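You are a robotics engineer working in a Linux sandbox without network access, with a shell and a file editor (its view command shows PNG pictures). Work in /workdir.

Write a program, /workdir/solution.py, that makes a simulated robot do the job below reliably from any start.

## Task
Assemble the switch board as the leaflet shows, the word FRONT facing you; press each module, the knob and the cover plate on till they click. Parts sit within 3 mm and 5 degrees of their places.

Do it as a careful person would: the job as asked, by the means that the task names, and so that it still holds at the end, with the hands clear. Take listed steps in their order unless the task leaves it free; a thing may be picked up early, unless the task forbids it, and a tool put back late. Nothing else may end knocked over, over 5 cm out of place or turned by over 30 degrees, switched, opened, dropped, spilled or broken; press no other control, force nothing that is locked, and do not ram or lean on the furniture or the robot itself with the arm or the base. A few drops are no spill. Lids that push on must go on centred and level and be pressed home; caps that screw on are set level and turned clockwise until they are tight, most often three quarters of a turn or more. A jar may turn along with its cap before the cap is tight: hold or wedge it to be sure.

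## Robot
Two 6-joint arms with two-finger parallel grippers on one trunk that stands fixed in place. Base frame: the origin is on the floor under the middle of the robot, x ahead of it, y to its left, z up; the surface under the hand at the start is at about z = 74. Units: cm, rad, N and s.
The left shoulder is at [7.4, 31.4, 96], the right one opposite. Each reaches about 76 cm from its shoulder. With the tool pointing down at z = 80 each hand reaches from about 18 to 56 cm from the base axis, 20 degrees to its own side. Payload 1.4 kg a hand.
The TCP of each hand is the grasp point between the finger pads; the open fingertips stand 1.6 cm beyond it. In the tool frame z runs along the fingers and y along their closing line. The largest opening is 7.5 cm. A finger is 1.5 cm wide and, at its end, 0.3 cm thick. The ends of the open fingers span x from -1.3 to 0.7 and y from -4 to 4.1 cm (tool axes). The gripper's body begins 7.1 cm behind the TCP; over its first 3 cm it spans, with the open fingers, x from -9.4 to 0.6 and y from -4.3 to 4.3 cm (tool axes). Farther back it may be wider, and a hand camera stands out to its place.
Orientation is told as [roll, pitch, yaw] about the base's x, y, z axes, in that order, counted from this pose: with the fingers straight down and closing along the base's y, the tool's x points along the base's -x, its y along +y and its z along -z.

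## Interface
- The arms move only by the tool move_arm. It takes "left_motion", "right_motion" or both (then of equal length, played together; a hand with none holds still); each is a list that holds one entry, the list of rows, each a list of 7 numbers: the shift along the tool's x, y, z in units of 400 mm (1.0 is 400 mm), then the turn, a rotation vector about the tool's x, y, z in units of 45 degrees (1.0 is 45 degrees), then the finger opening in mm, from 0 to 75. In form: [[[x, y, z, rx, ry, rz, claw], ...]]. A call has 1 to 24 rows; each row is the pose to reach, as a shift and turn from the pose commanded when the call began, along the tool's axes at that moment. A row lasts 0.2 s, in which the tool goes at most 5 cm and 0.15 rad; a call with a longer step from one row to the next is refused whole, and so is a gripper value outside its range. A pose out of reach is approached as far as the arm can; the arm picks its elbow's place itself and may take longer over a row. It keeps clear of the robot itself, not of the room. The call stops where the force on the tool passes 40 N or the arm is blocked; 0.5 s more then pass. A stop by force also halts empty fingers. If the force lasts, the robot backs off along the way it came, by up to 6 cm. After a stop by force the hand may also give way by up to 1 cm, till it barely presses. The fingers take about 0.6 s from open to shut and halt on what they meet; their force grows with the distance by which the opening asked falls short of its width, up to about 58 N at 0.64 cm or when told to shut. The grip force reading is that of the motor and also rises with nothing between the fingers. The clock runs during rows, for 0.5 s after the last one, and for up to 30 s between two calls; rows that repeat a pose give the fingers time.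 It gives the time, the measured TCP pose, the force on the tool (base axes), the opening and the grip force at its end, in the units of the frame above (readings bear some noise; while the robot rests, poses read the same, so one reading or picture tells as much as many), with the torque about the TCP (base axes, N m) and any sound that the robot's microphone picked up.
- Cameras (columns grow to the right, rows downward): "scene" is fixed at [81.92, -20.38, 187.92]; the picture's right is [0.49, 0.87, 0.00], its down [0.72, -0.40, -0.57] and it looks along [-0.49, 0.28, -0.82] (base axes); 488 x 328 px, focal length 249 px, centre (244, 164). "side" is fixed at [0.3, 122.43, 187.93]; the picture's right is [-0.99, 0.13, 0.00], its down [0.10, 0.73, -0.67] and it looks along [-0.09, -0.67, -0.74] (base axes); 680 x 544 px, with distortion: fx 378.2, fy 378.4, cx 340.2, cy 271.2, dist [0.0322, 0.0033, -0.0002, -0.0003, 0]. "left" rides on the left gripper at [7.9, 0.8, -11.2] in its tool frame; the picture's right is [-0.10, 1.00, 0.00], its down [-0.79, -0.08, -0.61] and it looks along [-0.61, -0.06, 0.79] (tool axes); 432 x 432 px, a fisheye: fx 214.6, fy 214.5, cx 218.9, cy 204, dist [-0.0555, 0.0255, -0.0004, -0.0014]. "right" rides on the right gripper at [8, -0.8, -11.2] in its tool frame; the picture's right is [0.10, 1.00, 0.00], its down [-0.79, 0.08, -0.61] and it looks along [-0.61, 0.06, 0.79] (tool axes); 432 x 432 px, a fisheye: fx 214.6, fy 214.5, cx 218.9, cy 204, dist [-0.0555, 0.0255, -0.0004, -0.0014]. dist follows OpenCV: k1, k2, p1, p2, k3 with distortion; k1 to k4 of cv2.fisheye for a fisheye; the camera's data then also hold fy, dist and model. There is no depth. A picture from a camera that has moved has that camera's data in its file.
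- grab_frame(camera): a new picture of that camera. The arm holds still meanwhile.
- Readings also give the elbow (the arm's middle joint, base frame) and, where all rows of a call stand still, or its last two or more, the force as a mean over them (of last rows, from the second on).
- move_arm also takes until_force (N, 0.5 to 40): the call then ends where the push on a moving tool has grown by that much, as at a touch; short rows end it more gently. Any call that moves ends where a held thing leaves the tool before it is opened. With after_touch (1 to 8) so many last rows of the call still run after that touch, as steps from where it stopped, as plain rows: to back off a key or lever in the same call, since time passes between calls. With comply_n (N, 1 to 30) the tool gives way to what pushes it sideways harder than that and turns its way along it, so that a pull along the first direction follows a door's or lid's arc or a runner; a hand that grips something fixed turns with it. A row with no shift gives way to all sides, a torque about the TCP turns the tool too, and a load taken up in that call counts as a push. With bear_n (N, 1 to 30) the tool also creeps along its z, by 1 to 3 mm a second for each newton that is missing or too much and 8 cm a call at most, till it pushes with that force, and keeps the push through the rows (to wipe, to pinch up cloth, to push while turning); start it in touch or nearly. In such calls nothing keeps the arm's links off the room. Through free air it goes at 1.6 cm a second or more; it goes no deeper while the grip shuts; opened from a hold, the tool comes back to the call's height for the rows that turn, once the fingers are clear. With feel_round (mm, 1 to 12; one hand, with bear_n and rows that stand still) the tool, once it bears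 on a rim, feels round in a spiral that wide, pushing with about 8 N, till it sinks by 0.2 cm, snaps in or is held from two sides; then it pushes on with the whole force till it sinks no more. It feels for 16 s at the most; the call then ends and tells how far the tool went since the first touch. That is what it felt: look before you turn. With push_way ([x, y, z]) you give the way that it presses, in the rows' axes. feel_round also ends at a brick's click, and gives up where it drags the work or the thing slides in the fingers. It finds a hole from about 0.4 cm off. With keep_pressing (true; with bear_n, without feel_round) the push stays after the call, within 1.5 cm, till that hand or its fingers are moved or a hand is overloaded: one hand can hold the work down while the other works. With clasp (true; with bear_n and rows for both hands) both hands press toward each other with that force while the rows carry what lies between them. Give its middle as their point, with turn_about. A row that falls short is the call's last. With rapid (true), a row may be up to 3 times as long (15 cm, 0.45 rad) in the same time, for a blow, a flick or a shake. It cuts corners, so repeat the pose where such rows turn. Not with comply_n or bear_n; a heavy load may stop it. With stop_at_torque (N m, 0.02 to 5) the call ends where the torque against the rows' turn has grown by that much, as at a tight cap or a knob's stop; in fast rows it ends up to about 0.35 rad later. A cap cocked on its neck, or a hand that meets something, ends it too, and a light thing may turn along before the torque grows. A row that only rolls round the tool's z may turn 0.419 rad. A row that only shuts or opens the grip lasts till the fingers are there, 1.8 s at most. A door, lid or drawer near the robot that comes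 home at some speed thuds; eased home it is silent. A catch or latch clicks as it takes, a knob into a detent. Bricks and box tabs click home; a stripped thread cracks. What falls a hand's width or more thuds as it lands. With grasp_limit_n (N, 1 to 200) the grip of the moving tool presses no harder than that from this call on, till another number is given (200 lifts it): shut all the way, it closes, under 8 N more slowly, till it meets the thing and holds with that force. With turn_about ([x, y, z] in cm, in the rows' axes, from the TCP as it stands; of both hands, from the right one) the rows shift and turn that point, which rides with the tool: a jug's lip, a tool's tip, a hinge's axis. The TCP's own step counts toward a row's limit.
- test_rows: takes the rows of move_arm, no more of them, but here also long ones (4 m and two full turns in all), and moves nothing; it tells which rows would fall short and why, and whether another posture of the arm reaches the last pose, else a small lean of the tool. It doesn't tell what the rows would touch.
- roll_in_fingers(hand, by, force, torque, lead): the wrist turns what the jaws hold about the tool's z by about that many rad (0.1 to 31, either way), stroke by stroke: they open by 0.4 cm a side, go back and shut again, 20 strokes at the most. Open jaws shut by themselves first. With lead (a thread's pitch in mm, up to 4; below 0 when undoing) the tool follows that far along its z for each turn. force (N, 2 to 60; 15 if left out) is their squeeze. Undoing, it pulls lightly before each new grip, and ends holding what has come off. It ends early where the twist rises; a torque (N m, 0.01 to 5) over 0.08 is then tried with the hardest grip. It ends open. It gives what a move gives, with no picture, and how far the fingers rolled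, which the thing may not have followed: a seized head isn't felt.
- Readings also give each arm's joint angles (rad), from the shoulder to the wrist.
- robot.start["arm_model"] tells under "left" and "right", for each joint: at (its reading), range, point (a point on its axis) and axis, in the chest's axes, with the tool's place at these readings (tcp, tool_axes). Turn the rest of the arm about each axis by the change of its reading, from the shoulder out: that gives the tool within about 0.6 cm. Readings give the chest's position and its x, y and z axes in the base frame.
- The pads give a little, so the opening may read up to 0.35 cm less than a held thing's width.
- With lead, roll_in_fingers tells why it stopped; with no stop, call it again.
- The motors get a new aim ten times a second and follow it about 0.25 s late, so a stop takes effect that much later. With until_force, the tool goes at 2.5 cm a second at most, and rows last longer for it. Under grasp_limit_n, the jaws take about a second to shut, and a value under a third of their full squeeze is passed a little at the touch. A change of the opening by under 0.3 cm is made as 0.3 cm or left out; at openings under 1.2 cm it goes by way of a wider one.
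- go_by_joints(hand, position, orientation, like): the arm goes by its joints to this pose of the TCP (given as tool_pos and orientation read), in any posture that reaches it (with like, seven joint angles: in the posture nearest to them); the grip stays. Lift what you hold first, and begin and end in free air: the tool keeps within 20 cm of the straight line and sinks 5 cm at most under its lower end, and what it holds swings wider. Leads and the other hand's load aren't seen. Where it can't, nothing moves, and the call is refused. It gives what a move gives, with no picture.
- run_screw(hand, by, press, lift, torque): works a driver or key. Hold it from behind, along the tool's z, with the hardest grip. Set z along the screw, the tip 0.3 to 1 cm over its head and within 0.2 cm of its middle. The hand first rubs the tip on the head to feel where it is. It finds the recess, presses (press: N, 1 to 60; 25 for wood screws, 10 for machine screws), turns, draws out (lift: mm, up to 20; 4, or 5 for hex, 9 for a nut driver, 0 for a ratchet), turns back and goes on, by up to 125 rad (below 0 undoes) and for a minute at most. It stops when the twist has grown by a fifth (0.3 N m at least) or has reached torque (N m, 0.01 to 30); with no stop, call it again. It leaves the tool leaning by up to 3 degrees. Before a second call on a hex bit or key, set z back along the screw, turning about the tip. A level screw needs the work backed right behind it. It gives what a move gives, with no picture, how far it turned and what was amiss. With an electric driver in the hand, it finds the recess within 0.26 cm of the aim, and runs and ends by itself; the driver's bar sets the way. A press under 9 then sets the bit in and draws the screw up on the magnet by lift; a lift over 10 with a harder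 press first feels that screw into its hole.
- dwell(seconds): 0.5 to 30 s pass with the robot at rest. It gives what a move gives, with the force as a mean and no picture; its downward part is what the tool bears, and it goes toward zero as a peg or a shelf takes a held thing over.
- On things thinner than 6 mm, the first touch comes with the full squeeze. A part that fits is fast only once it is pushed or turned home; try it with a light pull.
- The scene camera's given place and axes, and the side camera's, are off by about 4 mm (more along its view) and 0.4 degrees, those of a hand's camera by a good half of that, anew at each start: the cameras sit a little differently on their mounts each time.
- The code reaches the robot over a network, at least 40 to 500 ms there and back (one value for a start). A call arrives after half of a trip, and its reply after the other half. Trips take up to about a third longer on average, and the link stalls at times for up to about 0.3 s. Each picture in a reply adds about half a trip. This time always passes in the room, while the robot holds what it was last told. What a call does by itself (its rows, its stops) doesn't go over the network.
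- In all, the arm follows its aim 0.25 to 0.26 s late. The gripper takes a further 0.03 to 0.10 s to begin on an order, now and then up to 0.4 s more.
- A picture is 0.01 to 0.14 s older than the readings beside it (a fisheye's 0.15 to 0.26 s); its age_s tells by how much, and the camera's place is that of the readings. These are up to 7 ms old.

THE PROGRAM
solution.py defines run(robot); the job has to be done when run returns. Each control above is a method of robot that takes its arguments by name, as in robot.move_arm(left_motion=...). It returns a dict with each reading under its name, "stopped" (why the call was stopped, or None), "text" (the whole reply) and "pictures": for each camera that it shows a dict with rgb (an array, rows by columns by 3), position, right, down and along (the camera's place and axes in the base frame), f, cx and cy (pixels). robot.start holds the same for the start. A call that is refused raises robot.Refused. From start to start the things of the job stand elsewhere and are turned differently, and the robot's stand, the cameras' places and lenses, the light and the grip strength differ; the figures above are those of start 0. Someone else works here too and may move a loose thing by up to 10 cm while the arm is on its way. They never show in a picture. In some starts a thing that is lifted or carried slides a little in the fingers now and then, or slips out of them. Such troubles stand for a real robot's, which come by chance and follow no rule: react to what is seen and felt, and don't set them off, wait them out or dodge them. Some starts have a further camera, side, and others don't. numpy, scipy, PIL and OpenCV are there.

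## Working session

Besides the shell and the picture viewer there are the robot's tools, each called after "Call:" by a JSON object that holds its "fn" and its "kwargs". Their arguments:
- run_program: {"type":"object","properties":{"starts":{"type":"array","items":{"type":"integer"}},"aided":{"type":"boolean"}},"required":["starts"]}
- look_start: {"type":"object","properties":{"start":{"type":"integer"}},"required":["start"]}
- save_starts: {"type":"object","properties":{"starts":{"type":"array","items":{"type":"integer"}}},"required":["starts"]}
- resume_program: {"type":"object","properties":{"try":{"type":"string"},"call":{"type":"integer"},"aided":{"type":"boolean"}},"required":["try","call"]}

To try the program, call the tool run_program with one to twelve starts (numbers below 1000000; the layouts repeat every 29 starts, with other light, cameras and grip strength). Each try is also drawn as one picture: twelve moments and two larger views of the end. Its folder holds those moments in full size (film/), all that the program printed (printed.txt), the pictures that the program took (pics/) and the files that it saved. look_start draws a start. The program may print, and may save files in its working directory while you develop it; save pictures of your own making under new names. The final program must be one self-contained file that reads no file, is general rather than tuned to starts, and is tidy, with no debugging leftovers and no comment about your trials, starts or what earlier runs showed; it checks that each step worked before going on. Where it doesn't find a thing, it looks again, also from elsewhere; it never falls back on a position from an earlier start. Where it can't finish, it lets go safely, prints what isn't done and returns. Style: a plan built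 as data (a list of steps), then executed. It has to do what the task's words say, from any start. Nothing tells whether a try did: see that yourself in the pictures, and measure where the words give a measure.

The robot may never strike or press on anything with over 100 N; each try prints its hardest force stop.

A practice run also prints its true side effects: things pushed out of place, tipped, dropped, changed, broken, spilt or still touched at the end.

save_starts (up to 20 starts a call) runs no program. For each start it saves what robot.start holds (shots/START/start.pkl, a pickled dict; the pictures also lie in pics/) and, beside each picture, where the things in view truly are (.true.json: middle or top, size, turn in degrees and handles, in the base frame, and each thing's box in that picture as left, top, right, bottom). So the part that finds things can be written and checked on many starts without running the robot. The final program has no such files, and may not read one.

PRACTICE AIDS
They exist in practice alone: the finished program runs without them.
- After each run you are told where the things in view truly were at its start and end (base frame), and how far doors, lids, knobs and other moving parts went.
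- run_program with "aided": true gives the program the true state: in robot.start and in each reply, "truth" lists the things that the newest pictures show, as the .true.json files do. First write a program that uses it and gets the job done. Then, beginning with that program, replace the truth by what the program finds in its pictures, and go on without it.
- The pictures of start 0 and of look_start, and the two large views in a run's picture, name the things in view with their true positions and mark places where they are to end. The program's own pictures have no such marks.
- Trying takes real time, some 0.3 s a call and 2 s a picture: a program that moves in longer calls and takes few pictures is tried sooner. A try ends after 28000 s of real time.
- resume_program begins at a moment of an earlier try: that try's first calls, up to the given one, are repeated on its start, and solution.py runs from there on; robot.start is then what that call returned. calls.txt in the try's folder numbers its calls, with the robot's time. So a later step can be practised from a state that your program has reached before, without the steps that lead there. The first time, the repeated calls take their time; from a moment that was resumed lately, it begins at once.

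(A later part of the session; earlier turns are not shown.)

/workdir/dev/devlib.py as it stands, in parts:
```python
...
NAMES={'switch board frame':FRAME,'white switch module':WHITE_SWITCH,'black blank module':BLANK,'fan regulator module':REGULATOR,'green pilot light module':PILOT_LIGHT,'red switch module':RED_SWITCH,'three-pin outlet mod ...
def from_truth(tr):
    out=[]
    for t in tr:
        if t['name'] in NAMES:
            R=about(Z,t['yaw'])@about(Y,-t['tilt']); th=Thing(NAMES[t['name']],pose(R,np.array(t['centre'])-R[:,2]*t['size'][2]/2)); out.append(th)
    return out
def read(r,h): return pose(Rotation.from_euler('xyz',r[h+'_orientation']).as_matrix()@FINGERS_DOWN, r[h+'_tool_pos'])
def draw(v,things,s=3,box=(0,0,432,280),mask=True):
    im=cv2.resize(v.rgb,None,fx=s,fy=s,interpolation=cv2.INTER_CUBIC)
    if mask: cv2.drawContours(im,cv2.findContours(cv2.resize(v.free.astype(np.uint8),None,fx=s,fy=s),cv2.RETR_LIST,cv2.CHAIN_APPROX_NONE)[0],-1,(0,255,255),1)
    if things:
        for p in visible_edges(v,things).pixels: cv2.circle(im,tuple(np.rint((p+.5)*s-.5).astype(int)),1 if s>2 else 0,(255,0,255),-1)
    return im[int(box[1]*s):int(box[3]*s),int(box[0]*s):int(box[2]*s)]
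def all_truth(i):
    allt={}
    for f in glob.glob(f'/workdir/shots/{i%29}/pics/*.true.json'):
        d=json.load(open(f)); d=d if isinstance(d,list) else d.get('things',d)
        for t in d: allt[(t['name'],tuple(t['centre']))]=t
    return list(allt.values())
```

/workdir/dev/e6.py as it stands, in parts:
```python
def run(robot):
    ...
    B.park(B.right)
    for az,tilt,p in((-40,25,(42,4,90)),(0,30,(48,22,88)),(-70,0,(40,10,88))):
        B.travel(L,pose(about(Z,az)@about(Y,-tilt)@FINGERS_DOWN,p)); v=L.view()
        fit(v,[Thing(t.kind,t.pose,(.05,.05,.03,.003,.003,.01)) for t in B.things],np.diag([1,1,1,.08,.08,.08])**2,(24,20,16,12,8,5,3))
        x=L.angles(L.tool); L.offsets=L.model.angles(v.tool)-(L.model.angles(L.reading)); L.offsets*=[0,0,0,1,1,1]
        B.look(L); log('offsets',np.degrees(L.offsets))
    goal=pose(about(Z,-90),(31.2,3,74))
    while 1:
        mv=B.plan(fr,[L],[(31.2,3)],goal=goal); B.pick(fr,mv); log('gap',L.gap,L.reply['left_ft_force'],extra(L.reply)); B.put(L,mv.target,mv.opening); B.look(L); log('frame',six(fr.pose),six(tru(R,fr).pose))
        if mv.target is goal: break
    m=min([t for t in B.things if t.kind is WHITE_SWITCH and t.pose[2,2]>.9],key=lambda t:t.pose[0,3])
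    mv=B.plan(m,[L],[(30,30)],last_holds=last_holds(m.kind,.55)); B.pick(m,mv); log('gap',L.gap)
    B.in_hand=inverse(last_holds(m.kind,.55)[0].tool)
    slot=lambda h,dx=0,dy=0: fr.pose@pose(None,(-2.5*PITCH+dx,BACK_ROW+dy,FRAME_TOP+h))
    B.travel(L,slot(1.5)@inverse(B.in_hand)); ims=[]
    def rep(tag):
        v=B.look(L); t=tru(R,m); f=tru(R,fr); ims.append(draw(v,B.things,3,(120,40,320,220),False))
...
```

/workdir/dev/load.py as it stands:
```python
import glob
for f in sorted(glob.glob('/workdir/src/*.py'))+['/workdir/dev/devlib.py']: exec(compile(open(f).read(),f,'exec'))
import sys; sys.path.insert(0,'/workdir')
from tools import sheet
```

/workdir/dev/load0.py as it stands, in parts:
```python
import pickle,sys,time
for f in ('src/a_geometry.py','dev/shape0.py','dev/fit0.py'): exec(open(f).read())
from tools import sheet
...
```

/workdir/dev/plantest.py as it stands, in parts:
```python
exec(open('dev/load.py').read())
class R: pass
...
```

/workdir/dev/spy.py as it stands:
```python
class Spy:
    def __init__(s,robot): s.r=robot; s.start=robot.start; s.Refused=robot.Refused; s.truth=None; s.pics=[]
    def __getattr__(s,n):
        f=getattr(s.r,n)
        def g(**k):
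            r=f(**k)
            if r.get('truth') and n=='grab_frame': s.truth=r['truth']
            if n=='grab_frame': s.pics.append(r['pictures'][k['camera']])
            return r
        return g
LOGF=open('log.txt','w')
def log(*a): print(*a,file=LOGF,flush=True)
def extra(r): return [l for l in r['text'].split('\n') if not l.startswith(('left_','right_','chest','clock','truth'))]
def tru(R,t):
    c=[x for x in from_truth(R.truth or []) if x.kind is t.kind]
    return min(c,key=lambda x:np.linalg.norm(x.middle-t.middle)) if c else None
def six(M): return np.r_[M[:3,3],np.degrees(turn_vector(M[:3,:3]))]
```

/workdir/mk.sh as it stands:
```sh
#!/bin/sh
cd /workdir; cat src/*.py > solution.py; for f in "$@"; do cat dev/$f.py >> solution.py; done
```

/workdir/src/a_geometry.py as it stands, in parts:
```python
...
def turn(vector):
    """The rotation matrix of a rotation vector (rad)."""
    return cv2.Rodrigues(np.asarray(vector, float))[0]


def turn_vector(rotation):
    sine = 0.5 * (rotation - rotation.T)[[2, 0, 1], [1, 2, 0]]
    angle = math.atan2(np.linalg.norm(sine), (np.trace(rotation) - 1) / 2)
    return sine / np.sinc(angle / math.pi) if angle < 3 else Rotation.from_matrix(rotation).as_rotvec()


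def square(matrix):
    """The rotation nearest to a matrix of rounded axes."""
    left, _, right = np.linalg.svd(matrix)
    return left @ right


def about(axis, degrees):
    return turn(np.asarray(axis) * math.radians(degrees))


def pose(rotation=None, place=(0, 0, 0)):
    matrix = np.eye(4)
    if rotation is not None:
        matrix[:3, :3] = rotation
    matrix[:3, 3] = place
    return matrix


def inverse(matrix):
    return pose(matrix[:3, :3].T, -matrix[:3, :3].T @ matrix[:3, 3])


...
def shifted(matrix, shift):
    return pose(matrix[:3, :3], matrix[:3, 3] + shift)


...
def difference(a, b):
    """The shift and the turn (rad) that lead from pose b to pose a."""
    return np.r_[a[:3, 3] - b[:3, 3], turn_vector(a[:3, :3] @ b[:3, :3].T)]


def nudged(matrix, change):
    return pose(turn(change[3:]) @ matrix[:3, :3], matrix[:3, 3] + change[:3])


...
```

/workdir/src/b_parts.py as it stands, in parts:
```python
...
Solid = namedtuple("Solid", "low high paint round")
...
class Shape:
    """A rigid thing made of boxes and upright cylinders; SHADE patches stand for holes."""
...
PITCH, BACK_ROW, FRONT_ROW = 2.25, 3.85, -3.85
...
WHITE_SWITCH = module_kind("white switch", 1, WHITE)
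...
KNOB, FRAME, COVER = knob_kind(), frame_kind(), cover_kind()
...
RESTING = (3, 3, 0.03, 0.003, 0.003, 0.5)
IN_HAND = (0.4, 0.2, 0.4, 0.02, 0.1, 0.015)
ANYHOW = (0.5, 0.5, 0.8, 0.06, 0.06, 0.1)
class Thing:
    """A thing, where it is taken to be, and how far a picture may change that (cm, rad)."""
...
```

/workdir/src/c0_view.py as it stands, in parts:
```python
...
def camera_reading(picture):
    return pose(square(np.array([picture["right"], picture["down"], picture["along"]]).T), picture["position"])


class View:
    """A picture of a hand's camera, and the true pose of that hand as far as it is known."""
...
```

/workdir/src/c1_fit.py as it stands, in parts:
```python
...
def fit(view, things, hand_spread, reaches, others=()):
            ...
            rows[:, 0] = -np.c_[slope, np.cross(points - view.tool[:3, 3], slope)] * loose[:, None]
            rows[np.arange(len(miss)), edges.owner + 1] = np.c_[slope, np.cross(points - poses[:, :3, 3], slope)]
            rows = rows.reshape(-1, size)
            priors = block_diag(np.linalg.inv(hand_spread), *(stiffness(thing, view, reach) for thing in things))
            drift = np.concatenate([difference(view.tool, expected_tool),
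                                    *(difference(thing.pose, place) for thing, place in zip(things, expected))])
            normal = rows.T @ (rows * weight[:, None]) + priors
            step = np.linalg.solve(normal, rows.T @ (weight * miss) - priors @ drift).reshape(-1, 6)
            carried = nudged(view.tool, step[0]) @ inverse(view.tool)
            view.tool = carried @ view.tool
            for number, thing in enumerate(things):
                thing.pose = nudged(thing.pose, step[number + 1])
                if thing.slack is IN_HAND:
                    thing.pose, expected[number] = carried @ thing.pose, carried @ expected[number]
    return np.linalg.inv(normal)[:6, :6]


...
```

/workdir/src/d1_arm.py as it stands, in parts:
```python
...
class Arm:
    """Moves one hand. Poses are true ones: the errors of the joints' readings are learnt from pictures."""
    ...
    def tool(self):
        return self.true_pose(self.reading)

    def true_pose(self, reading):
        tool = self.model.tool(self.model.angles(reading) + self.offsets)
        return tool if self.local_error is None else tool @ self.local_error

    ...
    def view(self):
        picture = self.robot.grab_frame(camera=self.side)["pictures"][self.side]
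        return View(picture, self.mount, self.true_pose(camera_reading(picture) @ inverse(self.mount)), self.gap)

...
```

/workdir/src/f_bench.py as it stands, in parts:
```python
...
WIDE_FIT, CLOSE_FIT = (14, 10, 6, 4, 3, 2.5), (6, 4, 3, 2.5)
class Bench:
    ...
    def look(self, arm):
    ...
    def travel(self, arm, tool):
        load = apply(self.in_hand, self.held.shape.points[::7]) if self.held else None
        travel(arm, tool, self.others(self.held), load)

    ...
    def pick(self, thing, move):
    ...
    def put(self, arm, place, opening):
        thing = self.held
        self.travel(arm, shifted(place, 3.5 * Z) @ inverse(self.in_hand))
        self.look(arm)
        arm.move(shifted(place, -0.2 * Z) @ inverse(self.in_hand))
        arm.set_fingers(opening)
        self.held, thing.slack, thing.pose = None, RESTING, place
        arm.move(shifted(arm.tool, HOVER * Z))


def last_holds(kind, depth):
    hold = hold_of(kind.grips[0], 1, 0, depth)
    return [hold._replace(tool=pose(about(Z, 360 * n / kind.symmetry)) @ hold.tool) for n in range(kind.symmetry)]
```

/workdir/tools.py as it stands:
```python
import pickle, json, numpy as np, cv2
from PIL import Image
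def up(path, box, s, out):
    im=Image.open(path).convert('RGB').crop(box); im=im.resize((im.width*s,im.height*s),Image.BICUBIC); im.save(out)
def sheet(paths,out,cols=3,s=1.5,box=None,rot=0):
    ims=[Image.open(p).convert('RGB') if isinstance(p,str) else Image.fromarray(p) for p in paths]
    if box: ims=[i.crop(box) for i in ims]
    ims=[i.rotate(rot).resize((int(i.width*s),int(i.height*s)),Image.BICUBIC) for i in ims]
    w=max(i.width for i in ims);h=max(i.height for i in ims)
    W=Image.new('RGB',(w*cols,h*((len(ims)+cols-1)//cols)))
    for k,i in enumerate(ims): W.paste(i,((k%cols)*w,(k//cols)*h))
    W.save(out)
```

View /workdir/v/a.png

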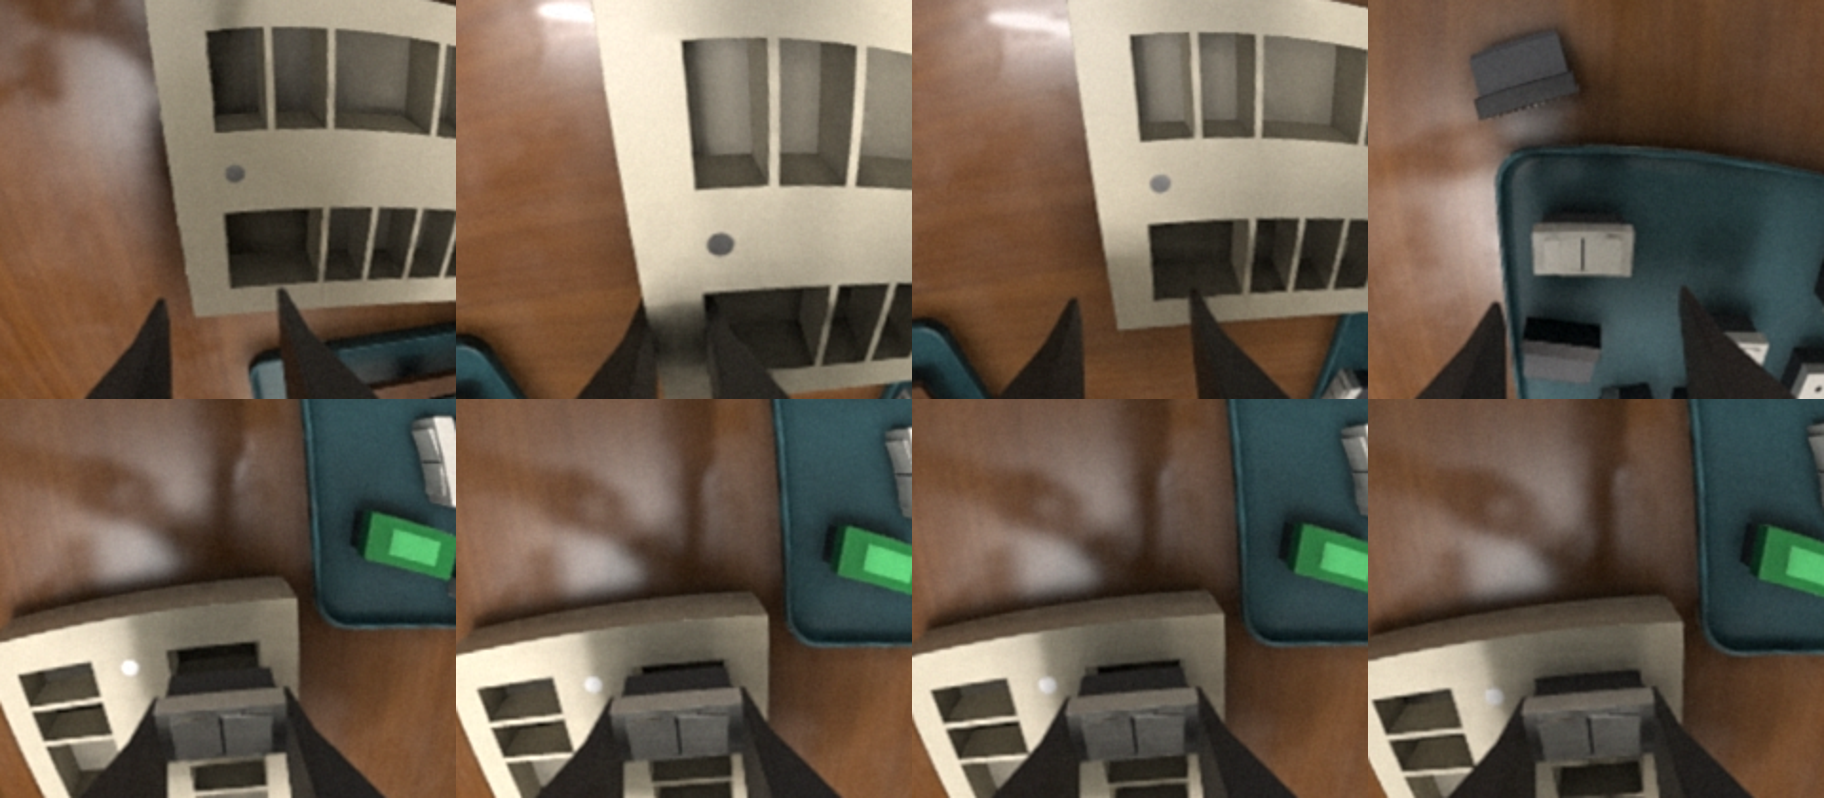

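```bash
cd /workdir; cat >> dev/spy.py <<'E'
SPY=[]; REC=open('looks.pkl','wb'); TAG=['']
_locate=Arm.locate
def _state(things): return [(t.kind.name,t.pose.copy(),t.slack,None if t.shape is t.kind.shape else [tuple(x) for x in t.shape.solids]) for t in things]
def locate(self,view,things,reaches):
    rec=dict(side=self.side,pic=SPY[0].pics[-1],mount=self.mount,tool=view.tool.copy(),gap=self.gap,before=_state(things),reaches=reaches,truth=SPY[0].truth,reading=self.reading,offsets=self.offsets.copy(),spread=self.offsets_spread.copy(),first=self.local_error is None,tag=TAG[0],clock=self.reply['clock'])
    out=_locate(self,view,things,reaches); rec.update(tool2=view.tool.copy(),after=_state(things)); pickle.dump(rec,REC); REC.flush(); return out
Arm.locate=locate
E
sed -i 's/s.truth=None; s.pics=\[\]/s.truth=None; s.pics=[]; SPY.append(s)/' dev/spy.py
cat >> dev/load.py <<'E'
KINDS={k.name:k for k in NAMES.values()}
def looks(run):
    import os
    f=open((glob.glob(f'/workdir/runs/{run}*')[0] if not os.path.isdir(run) else run)+'/looks.pkl','rb'); out=[]
    while 1:
        try: out.append(pickle.load(f))
        except Exception: return out
def things_of(state):
    out=[]
    for n,p,s,so in state:
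        t=Thing(KINDS[n],p.copy(),[x for x in (RESTING,IN_HAND,ANYHOW,s) if x==s][0]); out.append(t)
        if so: t.shape=Shape([Solid(*x) for x in so],.3)
    return out
def six(M): return np.r_[M[:3,3],np.degrees(turn_vector(M[:3,:3]))]
E
cat > /tmp/a.py <<'E'
exec(open('dev/load.py').read())
import json
from PIL import Image
for n in ('040','043','045'):
    j=json.load(open(f'runs/009_start30/pics/{n}_left.json')); print({k:j[k] for k in ('position','along','age_s') if k in j})
print(open('runs/009_start30/calls.txt').read()[:1500].replace('\n','; '))
E
python /tmp/a.py
```

```text
{'position': [35.87, 16.33, 93.07], 'along': [-0.0819, -0.6242, -0.7769], 'age_s': 0.221}
{'position': [35.9, 16.26, 92.87], 'along': [-0.083, -0.6246, -0.7766], 'age_s': 0.215}
{'position': [35.9, 16.11, 91.63], 'along': [-0.0754, -0.625, -0.7769], 'age_s': 0.222}
1 3.8 s move_arm; 2 7.2 s move_arm; 3 7.2 s grab_frame; 4 7.6 s grab_frame; 5 11.1 s move_arm; 6 11.1 s grab_frame; 7 11.5 s grab_frame; 8 16.6 s move_arm; 9 16.6 s grab_frame; 10 16.9 s grab_frame; 11 19.8 s move_arm; 12 19.8 s grab_frame; 13 23.7 s move_arm; 14 25.3 s move_arm; 15 27.5 s move_arm; 16 32.9 s move_arm; 17 33.6 s move_arm; 18 33.7 s grab_frame; 19 35.9 s move_arm; 20 37.9 s move_arm; 21 40.1 s move_arm; 22 40.1 s grab_frame; 23 45.9 s move_arm; 24 47.3 s move_arm; 25 47.3 s grab_frame; 26 51.3 s move_arm; 27 53.0 s move_arm; 28 55.2 s move_arm; 29 58.4 s move_arm; 30 58.4 s grab_frame; 31 61.6 s move_arm; 32 61.6 s grab_frame; 33 64.8 s move_arm; 34 64.8 s grab_frame; 35 67.7 s move_arm; 36 67.7 s grab_frame; 37 70.9 s move_arm; 
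```

```bash
cd /workdir; cat > /tmp/a.py <<'E'
exec(open('dev/load.py').read())
import json
from PIL import Image
S=pickle.load(open('shots/1/start.pkl','rb'))
class R: start=S
L=Arm(R,'left'); L.offsets=np.radians([0,-.11,-.06,2,2,0])
th=from_truth(all_truth(1)); fr=[t for t in th if t.kind is FRAME][0]; fr.pose=pose(about(Z,-90),(31,2.9,74))
m=min([t for t in th if t.kind is WHITE_SWITCH and t.pose[2,2]>.9],key=lambda t:t.pose[0,3]); m.slack=IN_HAND; ih=inverse(last_holds(m.kind,.55)[0].tool); ims=[]
for n in ('038','040','043','045'):
    p=json.load(open(f'runs/009_start30/pics/{n}_left.json')); p['rgb']=np.array(Image.open(f'runs/009_start30/pics/{n}_left.png').convert('RGB'))
    v=View(p,L.mount,L.true_pose(camera_reading(p)@inverse(L.mount)),4.41); m.pose=v.tool@ih; t0=v.tool.copy()
    L.locate(v,th,WIDE_FIT if L.local_error is None else CLOSE_FIT); ih=inverse(v.tool)@m.pose
    print(six(t0)[:3],difference(v.tool,t0),six(inverse(fr.pose@pose(None,(-2.5*PITCH,BACK_ROW,4)))@m.pose)); ims.append(draw(v,th,3,(90,20,390,240),False))
sheet(ims,'v/a.png',2,1)
E
python /tmp/a.py
```

```text
[34.92  8.77 83.4 ] [ 0.43 -0.28 -0.01 -0.01 -0.02 -0.  ] [ 0.39  0.34  1.59  1.17 -1.79 -0.06]
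[35.01  8.8  82.41] [-0.   -0.   -0.02 -0.   -0.    0.  ] [-0.11 -0.09  0.76 -0.01  0.01  0.27]
[35.03  8.72 82.2 ] [-0. -0. -0. -0. -0. -0.] [-0.06 -0.1   0.67 -0.05 -0.52  0.06]
[35.13  8.55 80.95] [-0.   -0.    0.    0.01 -0.   -0.01] [ -22.59 -172.92 -112.35   11.01  -19.33   29.65]
```

View /workdir/v/a.png

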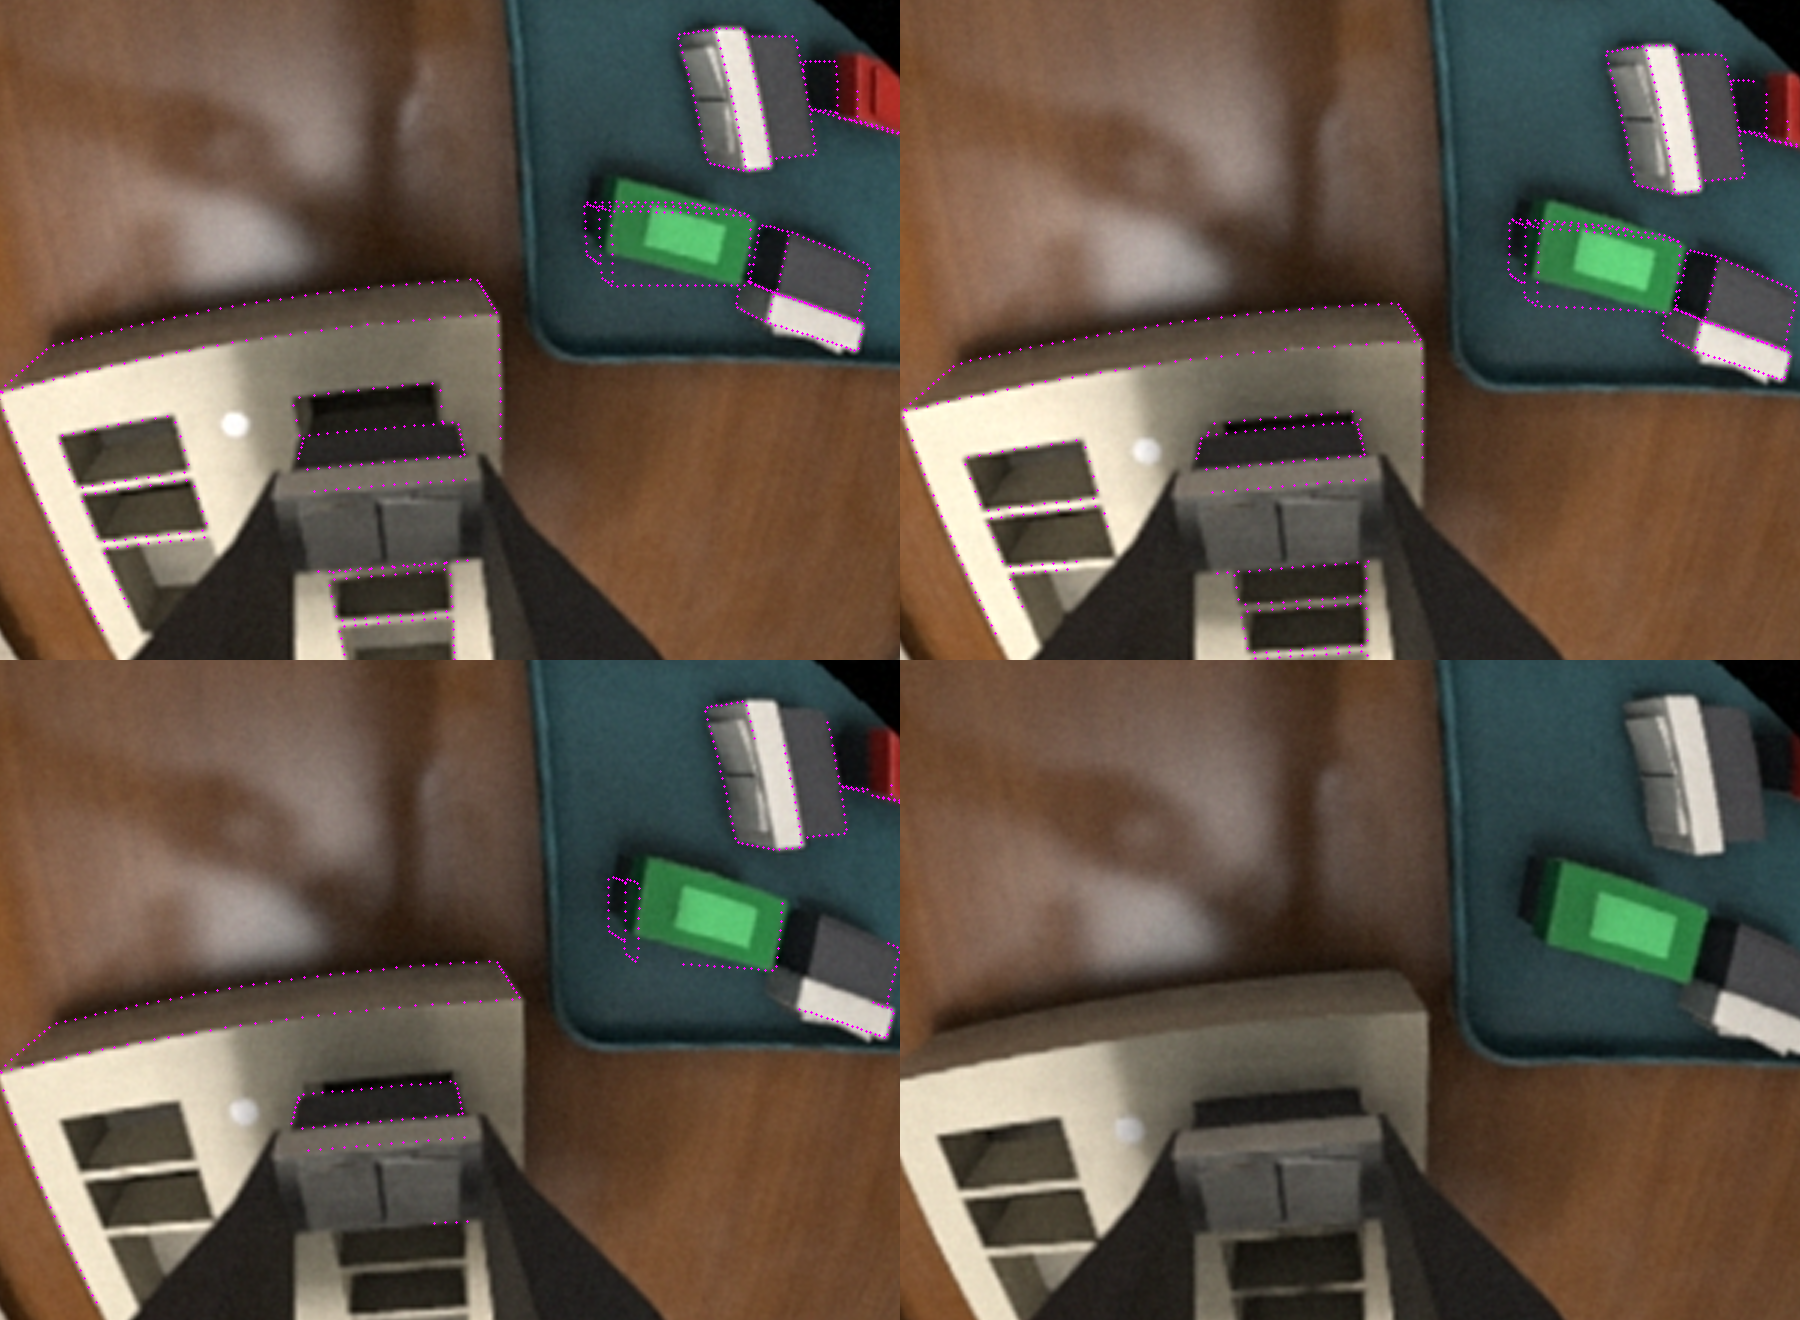

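```bash
cd /workdir; python - <<'E'
s=open('src/a_geometry.py').read()
s=s.replace("return pose(turn(change[3:]) @ matrix[:3, :3], matrix","return pose(square(turn(change[3:]) @ matrix[:3, :3]), matrix").replace("a matrix of rounded axes","a matrix")
open('src/a_geometry.py','w').write(s)
s=open('src/c1_fit.py').read()
s=s.replace('''            carried = nudged(view.tool, step[0]) @ inverse(view.tool)
            view.tool = carried @ view.tool
''','''            moved = nudged(view.tool, step[0])
            carried, view.tool = moved @ inverse(view.tool), moved
''')
open('src/c1_fit.py','w').write(s)
s=open('src/f_bench.py').read()
s=s.replace('''        thing = self.held
''','''        thing = self.held
        if thing.kind is FRAME:
            here = arm.true_pose(arm.aim)
            self.travel(arm, shifted(here, X * (place[0, 3] - 3 - (here @ self.in_hand)[0, 3])))
''')
open('src/f_bench.py','w').write(s)
s=open('dev/e6.py').read()
s=s.replace("B.pick(fr,mv); log('gap',","B.pick(fr,mv); B.look(L); log(six(fr.pose),[(t['centre'],t['tilt']) for t in R.truth if 'frame' in t['name']],difference(L.reading,L.aim)); log('gap',")
open('dev/e6.py','w').write(s)
E
python /tmp/a.py; ./mk.sh devlib spy e6
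```

```text
[34.92  8.77 83.4 ] [ 0.43 -0.28 -0.01 -0.01 -0.02 -0.  ] [ 0.39  0.34  1.59  1.17 -1.79 -0.06]
[35.01  8.8  82.41] [-0.   -0.   -0.02 -0.   -0.    0.  ] [-0.11 -0.09  0.76 -0.01  0.01  0.27]
[35.03  8.72 82.2 ] [-0.   -0.    0.01 -0.   -0.   -0.  ] [-0.07 -0.09  0.7  -0.03 -0.51  0.06]
[35.13  8.55 80.96] [ 0.   -0.    0.03  0.    0.   -0.  ] [-0.09  0.06 -0.52  0.12  2.58  0.42]
```

Call:
{"fn": "run_program", "kwargs": {"starts": [30], "aided": true}}

```text
start 30: the program ran to its end; ended at 169 s after 107 calls; force stops 0; side effects: none; picture: runs/010_start30/film.png
truly, at the start (base frame, cm): switch board frame middle [46.1, -3.1, 76.0], turned 177.0 degrees; white switch module middle [52.8, 24.8, 76.1], turned -90.0 degrees; white switch module middle [44.6, 30.8, 76.1], turned -90.0 degrees; black blank module middle [41.7, 39.0, 75.0], turned 104.0 degrees; white switch module middle [50.7, 11.3, 75.5], turned 79.0 degrees; fan regulator module middle [61.0, 29.8, 76.5], turned -90.0 degrees; green pilot light module middle [44.6, 12.8, 76.0], turned -90.0 degrees; red switch module middle [52.8, 18.8, 76.1], turned -90.0 degrees; three-pin outlet module middle [61.0, 21.3, 76.0], turned -90.0 degrees; white switch module middle [47.9, 17.8, 75.5], turned 13.0 degrees; black blank module middle [43.3, 23.3, 75.4], turned -98.0 degrees; round fan knob middle [62.8, 13.4, 75.2], turned -36.0 degrees; brown cover plate middle [52.5, -29.3, 76.6], turned -87.0 degrees; module tray middle [52.8, 21.8, 74.7], turned -90.0 degrees; cover tray middle [52.5, -29.3, 75.1], turned -87.0 degrees
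truly, at the end (base frame, cm): switch board frame middle [53.5, -3.5, 76.0], turned 177.0 degrees; white switch module middle [52.8, 24.8, 76.1], turned -90.0 degrees; white switch module middle [35.3, 4.4, 75.1], turned -101.0 degrees; black blank module middle [41.7, 39.0, 75.0], turned 104.0 degrees; white switch module middle [50.7, 11.3, 75.5], turned 79.0 degrees; fan regulator module middle [61.0, 29.8, 76.5], turned -90.0 degrees; green pilot light module middle [44.6, 12.8, 76.0], turned -90.0 degrees; red switch module middle [52.8, 18.8, 76.1], turned -90.0 degrees; three-pin outlet module middle [61.0, 21.3, 76.0], turned -90.0 degrees; white switch module middle [47.9, 17.8, 75.5], turned 13.0 degrees; black blank module middle [43.3, 23.3, 75.4], turned -98.0 degrees; round fan knob middle [62.8, 13.4, 75.2], turned -35.0 degrees; brown cover plate middle [52.5, -29.3, 76.6], turned -87.0 degrees; module tray middle [52.8, 21.8, 74.7], turned -90.0 degrees; cover tray middle [52.5, -29.3, 75.1], turned -87.0 degrees; switch board leaflet middle [79.5, 0.0, 87.3], turned -97.0 degrees
```

```bash
cd /workdir; cat $(ls -d runs/* | tail -1)/log.txt | grep -v ^start | sed 's/"left joints allow[^"]*"//; s/  */ /g' | cut -c1-260
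```

```text
offsets [ 0.01 -0.13 -0.1 0.93 2.2 -0.04]
offsets [ 0.01 -0.11 -0.08 0.6 1.87 -0.01]
offsets [-0.01 -0.06 -0.04 1.67 1.97 -0.07]
[ 45.38 -2.33 78.48 0.21 -4.15 176.9 ] [([53.5, -3.5, 76.0], 0)] [-0.05 0.23 -0.54 0.01 0.01 0. ]
gap 0.0 [0.4, 0.0, -1.9] []
frame [ 31.23 3.04 74. 0. -0. -89.85] [ 53.5 -3.5 74. 0. 0. 177. ]
gap 4.41
aim seen [-0.17 -0.03 0.6 -0.27 0.75 1.85] true [ 24.49 -14.22 0.55] inhand [-0.18 -0. -0.05 0.07 2.97 -0.07] [1.1, -0.4, 0.1]
aim seen [-0.18 -0.09 0.54 -0.38 0.07 0.46] true [ 24.49 -14.12 0.45] inhand [-0.17 0. -0.07 0.08 2.67 -0.09] [0.2, -0.5, -1.1]
down 0 0 seen [ 0.17 0.21 -0.71 -0.12 -0.15 -0.42] true [ 24.38 -13.99 -0.85] inhand [-0.18 0.01 -0.05 0.11 3.01 -0.11] [1.4, 0.8, 0.9]
shake seen [ 0.07 -0.01 -0.98 -0.2 0.13 -0.11] true [ 24.69 -14.11 -1.15] inhand [-0.17 0.01 -0.06 0.11 3.04 -0.1 ] [0.5, -1.6, 0.1]
aim seen [ 0.08 -0.19 0.42 -0.33 0. -0.02] true [ 24.69 -14.11 0.25] inhand [-0.16 0.01 -0.08 0.12 2.85 -0.11] [0.7, -0.8, -0.6]
aim seen [ 0.05 -0.22 0.55 -0.03 0.49 0.69] true [ 24.59 -14.11 0.45] inhand [-0.16 0.01 -0.09 0.13 3.1 -0.12] [0.3, 0.6, -0.4]
down 0.15 0 seen [ 0.21 0.08 -0.77 0.18 0.26 -0.41] true [ 24.38 -13.89 -0.85] inhand [-0.17 0.01 -0.07 0.13 3.35 -0.12] [-0.6, -0.1, 1.6]
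shake seen [ 0.43 0.1 -1.09 -0.38 -0.42 -1.18] true [ 24.48 -13.89 -1.25] inhand [-0.16 0.01 -0.08 0.1 3.1 -0.09] [0.8, -0.7, -1.4]
aim seen [ 0.02 -0.04 0.45 -0.1 0.08 0.04] true [ 24.49 -14.19 0.35] inhand [-0.16 0.02 -0.09 0.09 2.94 -0.09] [0.3, -0.8, -0.2]
aim seen [-0.17 -0.13 0.49 -0.15 0.09 0.91] true [ 24.4 -14.32 0.35] inhand [-0.16 0.01 -0.09 0.09 3.02 -0.09] [-1.3, 0.0, -0.1]
down 0 0.15 seen [ 0.26 0.36 -0.89 0.08 0. -1.59] true [ 24.19 -14.1 -1.05] inhand [-0.18 0.03 -0.06 0.08 3.11 -0.06] [-0.6, -0.3, 0.6]
shake seen [ 0.03 0.26 -1.03 -0.04 -0.06 0.02] true [ 24.41 -14.52 -1.15] inhand [-0.16 0.03 -0.07 0.06 2.81 -0.05] [-1.3, 0.3, -0.4]
aim seen [-0.38 -0.08 0.63 0.13 0.32 0.33] true [ 24.72 -14.7 0.55] inhand [-0.16 0.05 -0.08 0.08 2.92 -0.06] [0.1, 0.2, -0.3]
aim seen [-0.29 -0.11 0.61 0.09 0.31 0.04] true [ 24.72 -14.6 0.45] inhand [-0.16 0.05 -0.08 0.09 3.05 -0.07] [0.0, -0.5, 0.2]
down -0.25 0 seen [-0.11 0.12 -0.61 0.12 0.17 0.15] true [ 24.51 -14.48 -0.75] inhand [-0.16 0.05 -0.09 0.14 3.16 -0.1 ] [-0.6, -0.9, 0.6]
shake seen [-0.26 0.05 -0.98 -0.05 -0.12 0.36] true [ 24.62 -14.68 -1.15] inhand [-0.15 0.06 -0.09 0.14 3.1 -0.1 ] [0.4, -0.3, -0.1]
aim seen [-0.03 -0.44 0.53 -0.03 0.21 0.4 ] true [ 24.9 -14.39 0.35] inhand [-0.15 0.06 -0.1 0.12 3.04 -0.08] [-2.6, 1.0, -1.0]
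aim seen [ 0.11 -0.46 0.51 -0.2 -0.01 -0.15] true [ 24.8 -14.4 0.35] inhand [-0.15 0.06 -0.1 0.13 2.93 -0.09] [0.8, 0.2, 0.3]
down 0 -0.25 seen [ 0.16 -0.09 -0.77 0.06 -0.05 -0.06] true [ 24.6 -14.28 -0.85] inhand [-0.16 0.05 -0.09 0.13 3.16 -0.09] [-0.8, -0.3, 0.4]
shake seen [ 0.19 -0.18 -0.95 0.08 -0.27 -0.73] true [ 24.71 -14.47 -1.05] inhand [-0.16 0.06 -0.08 0.14 2.94 -0.09] [-1.8, 1.4, 0.2]
aim seen [-0.01 -0.07 0.63 0.19 0.17 0.2 ] true [ 24.72 -14.67 0.45] inhand [-0.16 0.06 -0.08 0.11 3.13 -0.07] [-2.3, 1.4, 0.3]
aim seen [ 0.04 -0.06 0.57 -0.01 -0.21 0.15] true [ 24.72 -14.67 0.45] inhand [-0.16 0.07 -0.08 0.12 2.95 -0.07] [0.6, 0.1, -0.6]
down 0 0 seen [ 0.13 0.17 -0.68 0.14 -0.14 0.08] true [ 24.61 -14.58 -0.85] inhand [-0.16 0.08 -0.08 0.13 3. -0.07] [-0.6, -0.5, 0.8]
shake seen [ 0. -0.04 -1.02 0.05 0.11 -0.13] true [ 24.82 -14.77 -1.15] inhand [-0.17 0.08 -0.08 0.13 3.16 -0.07] [-0.1, -1.0, 0.5]
deep seen [ 0.04 -0.01 -2.07 0.1 0.22 -0.1 ] true [ 24.82 -14.77 -2.15] inhand [-0.17 0.08 -0.07 0.13 3.33 -0.07] [-0.6, 1.3, -0.8]
[]
free seen [ 0.01 -0.2 -2.09 0.08 0.21 0.72] true [24.46 -9.06 -3.05] inhand [-0.17 0.08 -0.07 0.13 3.33 -0.07] [-0.1, 0.2, -1.7]
3 [ 0.1 -0.18 0.3 ] [1.9, -1.4, 1.0] []
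6 [ 0.23 -0.51 0.86] [-0.3, -0.6, 1.5] []
10 [ 0.58 -1.02 1.72] [-2.6, 0.7, 1.1] []
15 [ 0.9 -1.64 2.52] [-0.6, -0.1, 1.4] []
20 [ 1.22 -2.26 3.48] [0.2, -0.3, 0.2] []
25 [ 1.62 -2.94 4.42] [0.3, 0.0, 1.0] []
30 [ 1.58 -3.05 4.56] [1.9, -1.5, 5.8] []
end seen [-0.12 -0.36 -2.12 0.12 0.16 1.06] true [24.46 -9.06 -3.05] inhand [-0.17 0.08 -0.07 0.13 3.33 -0.07] [-0.1, -0.3, -0.2]
```

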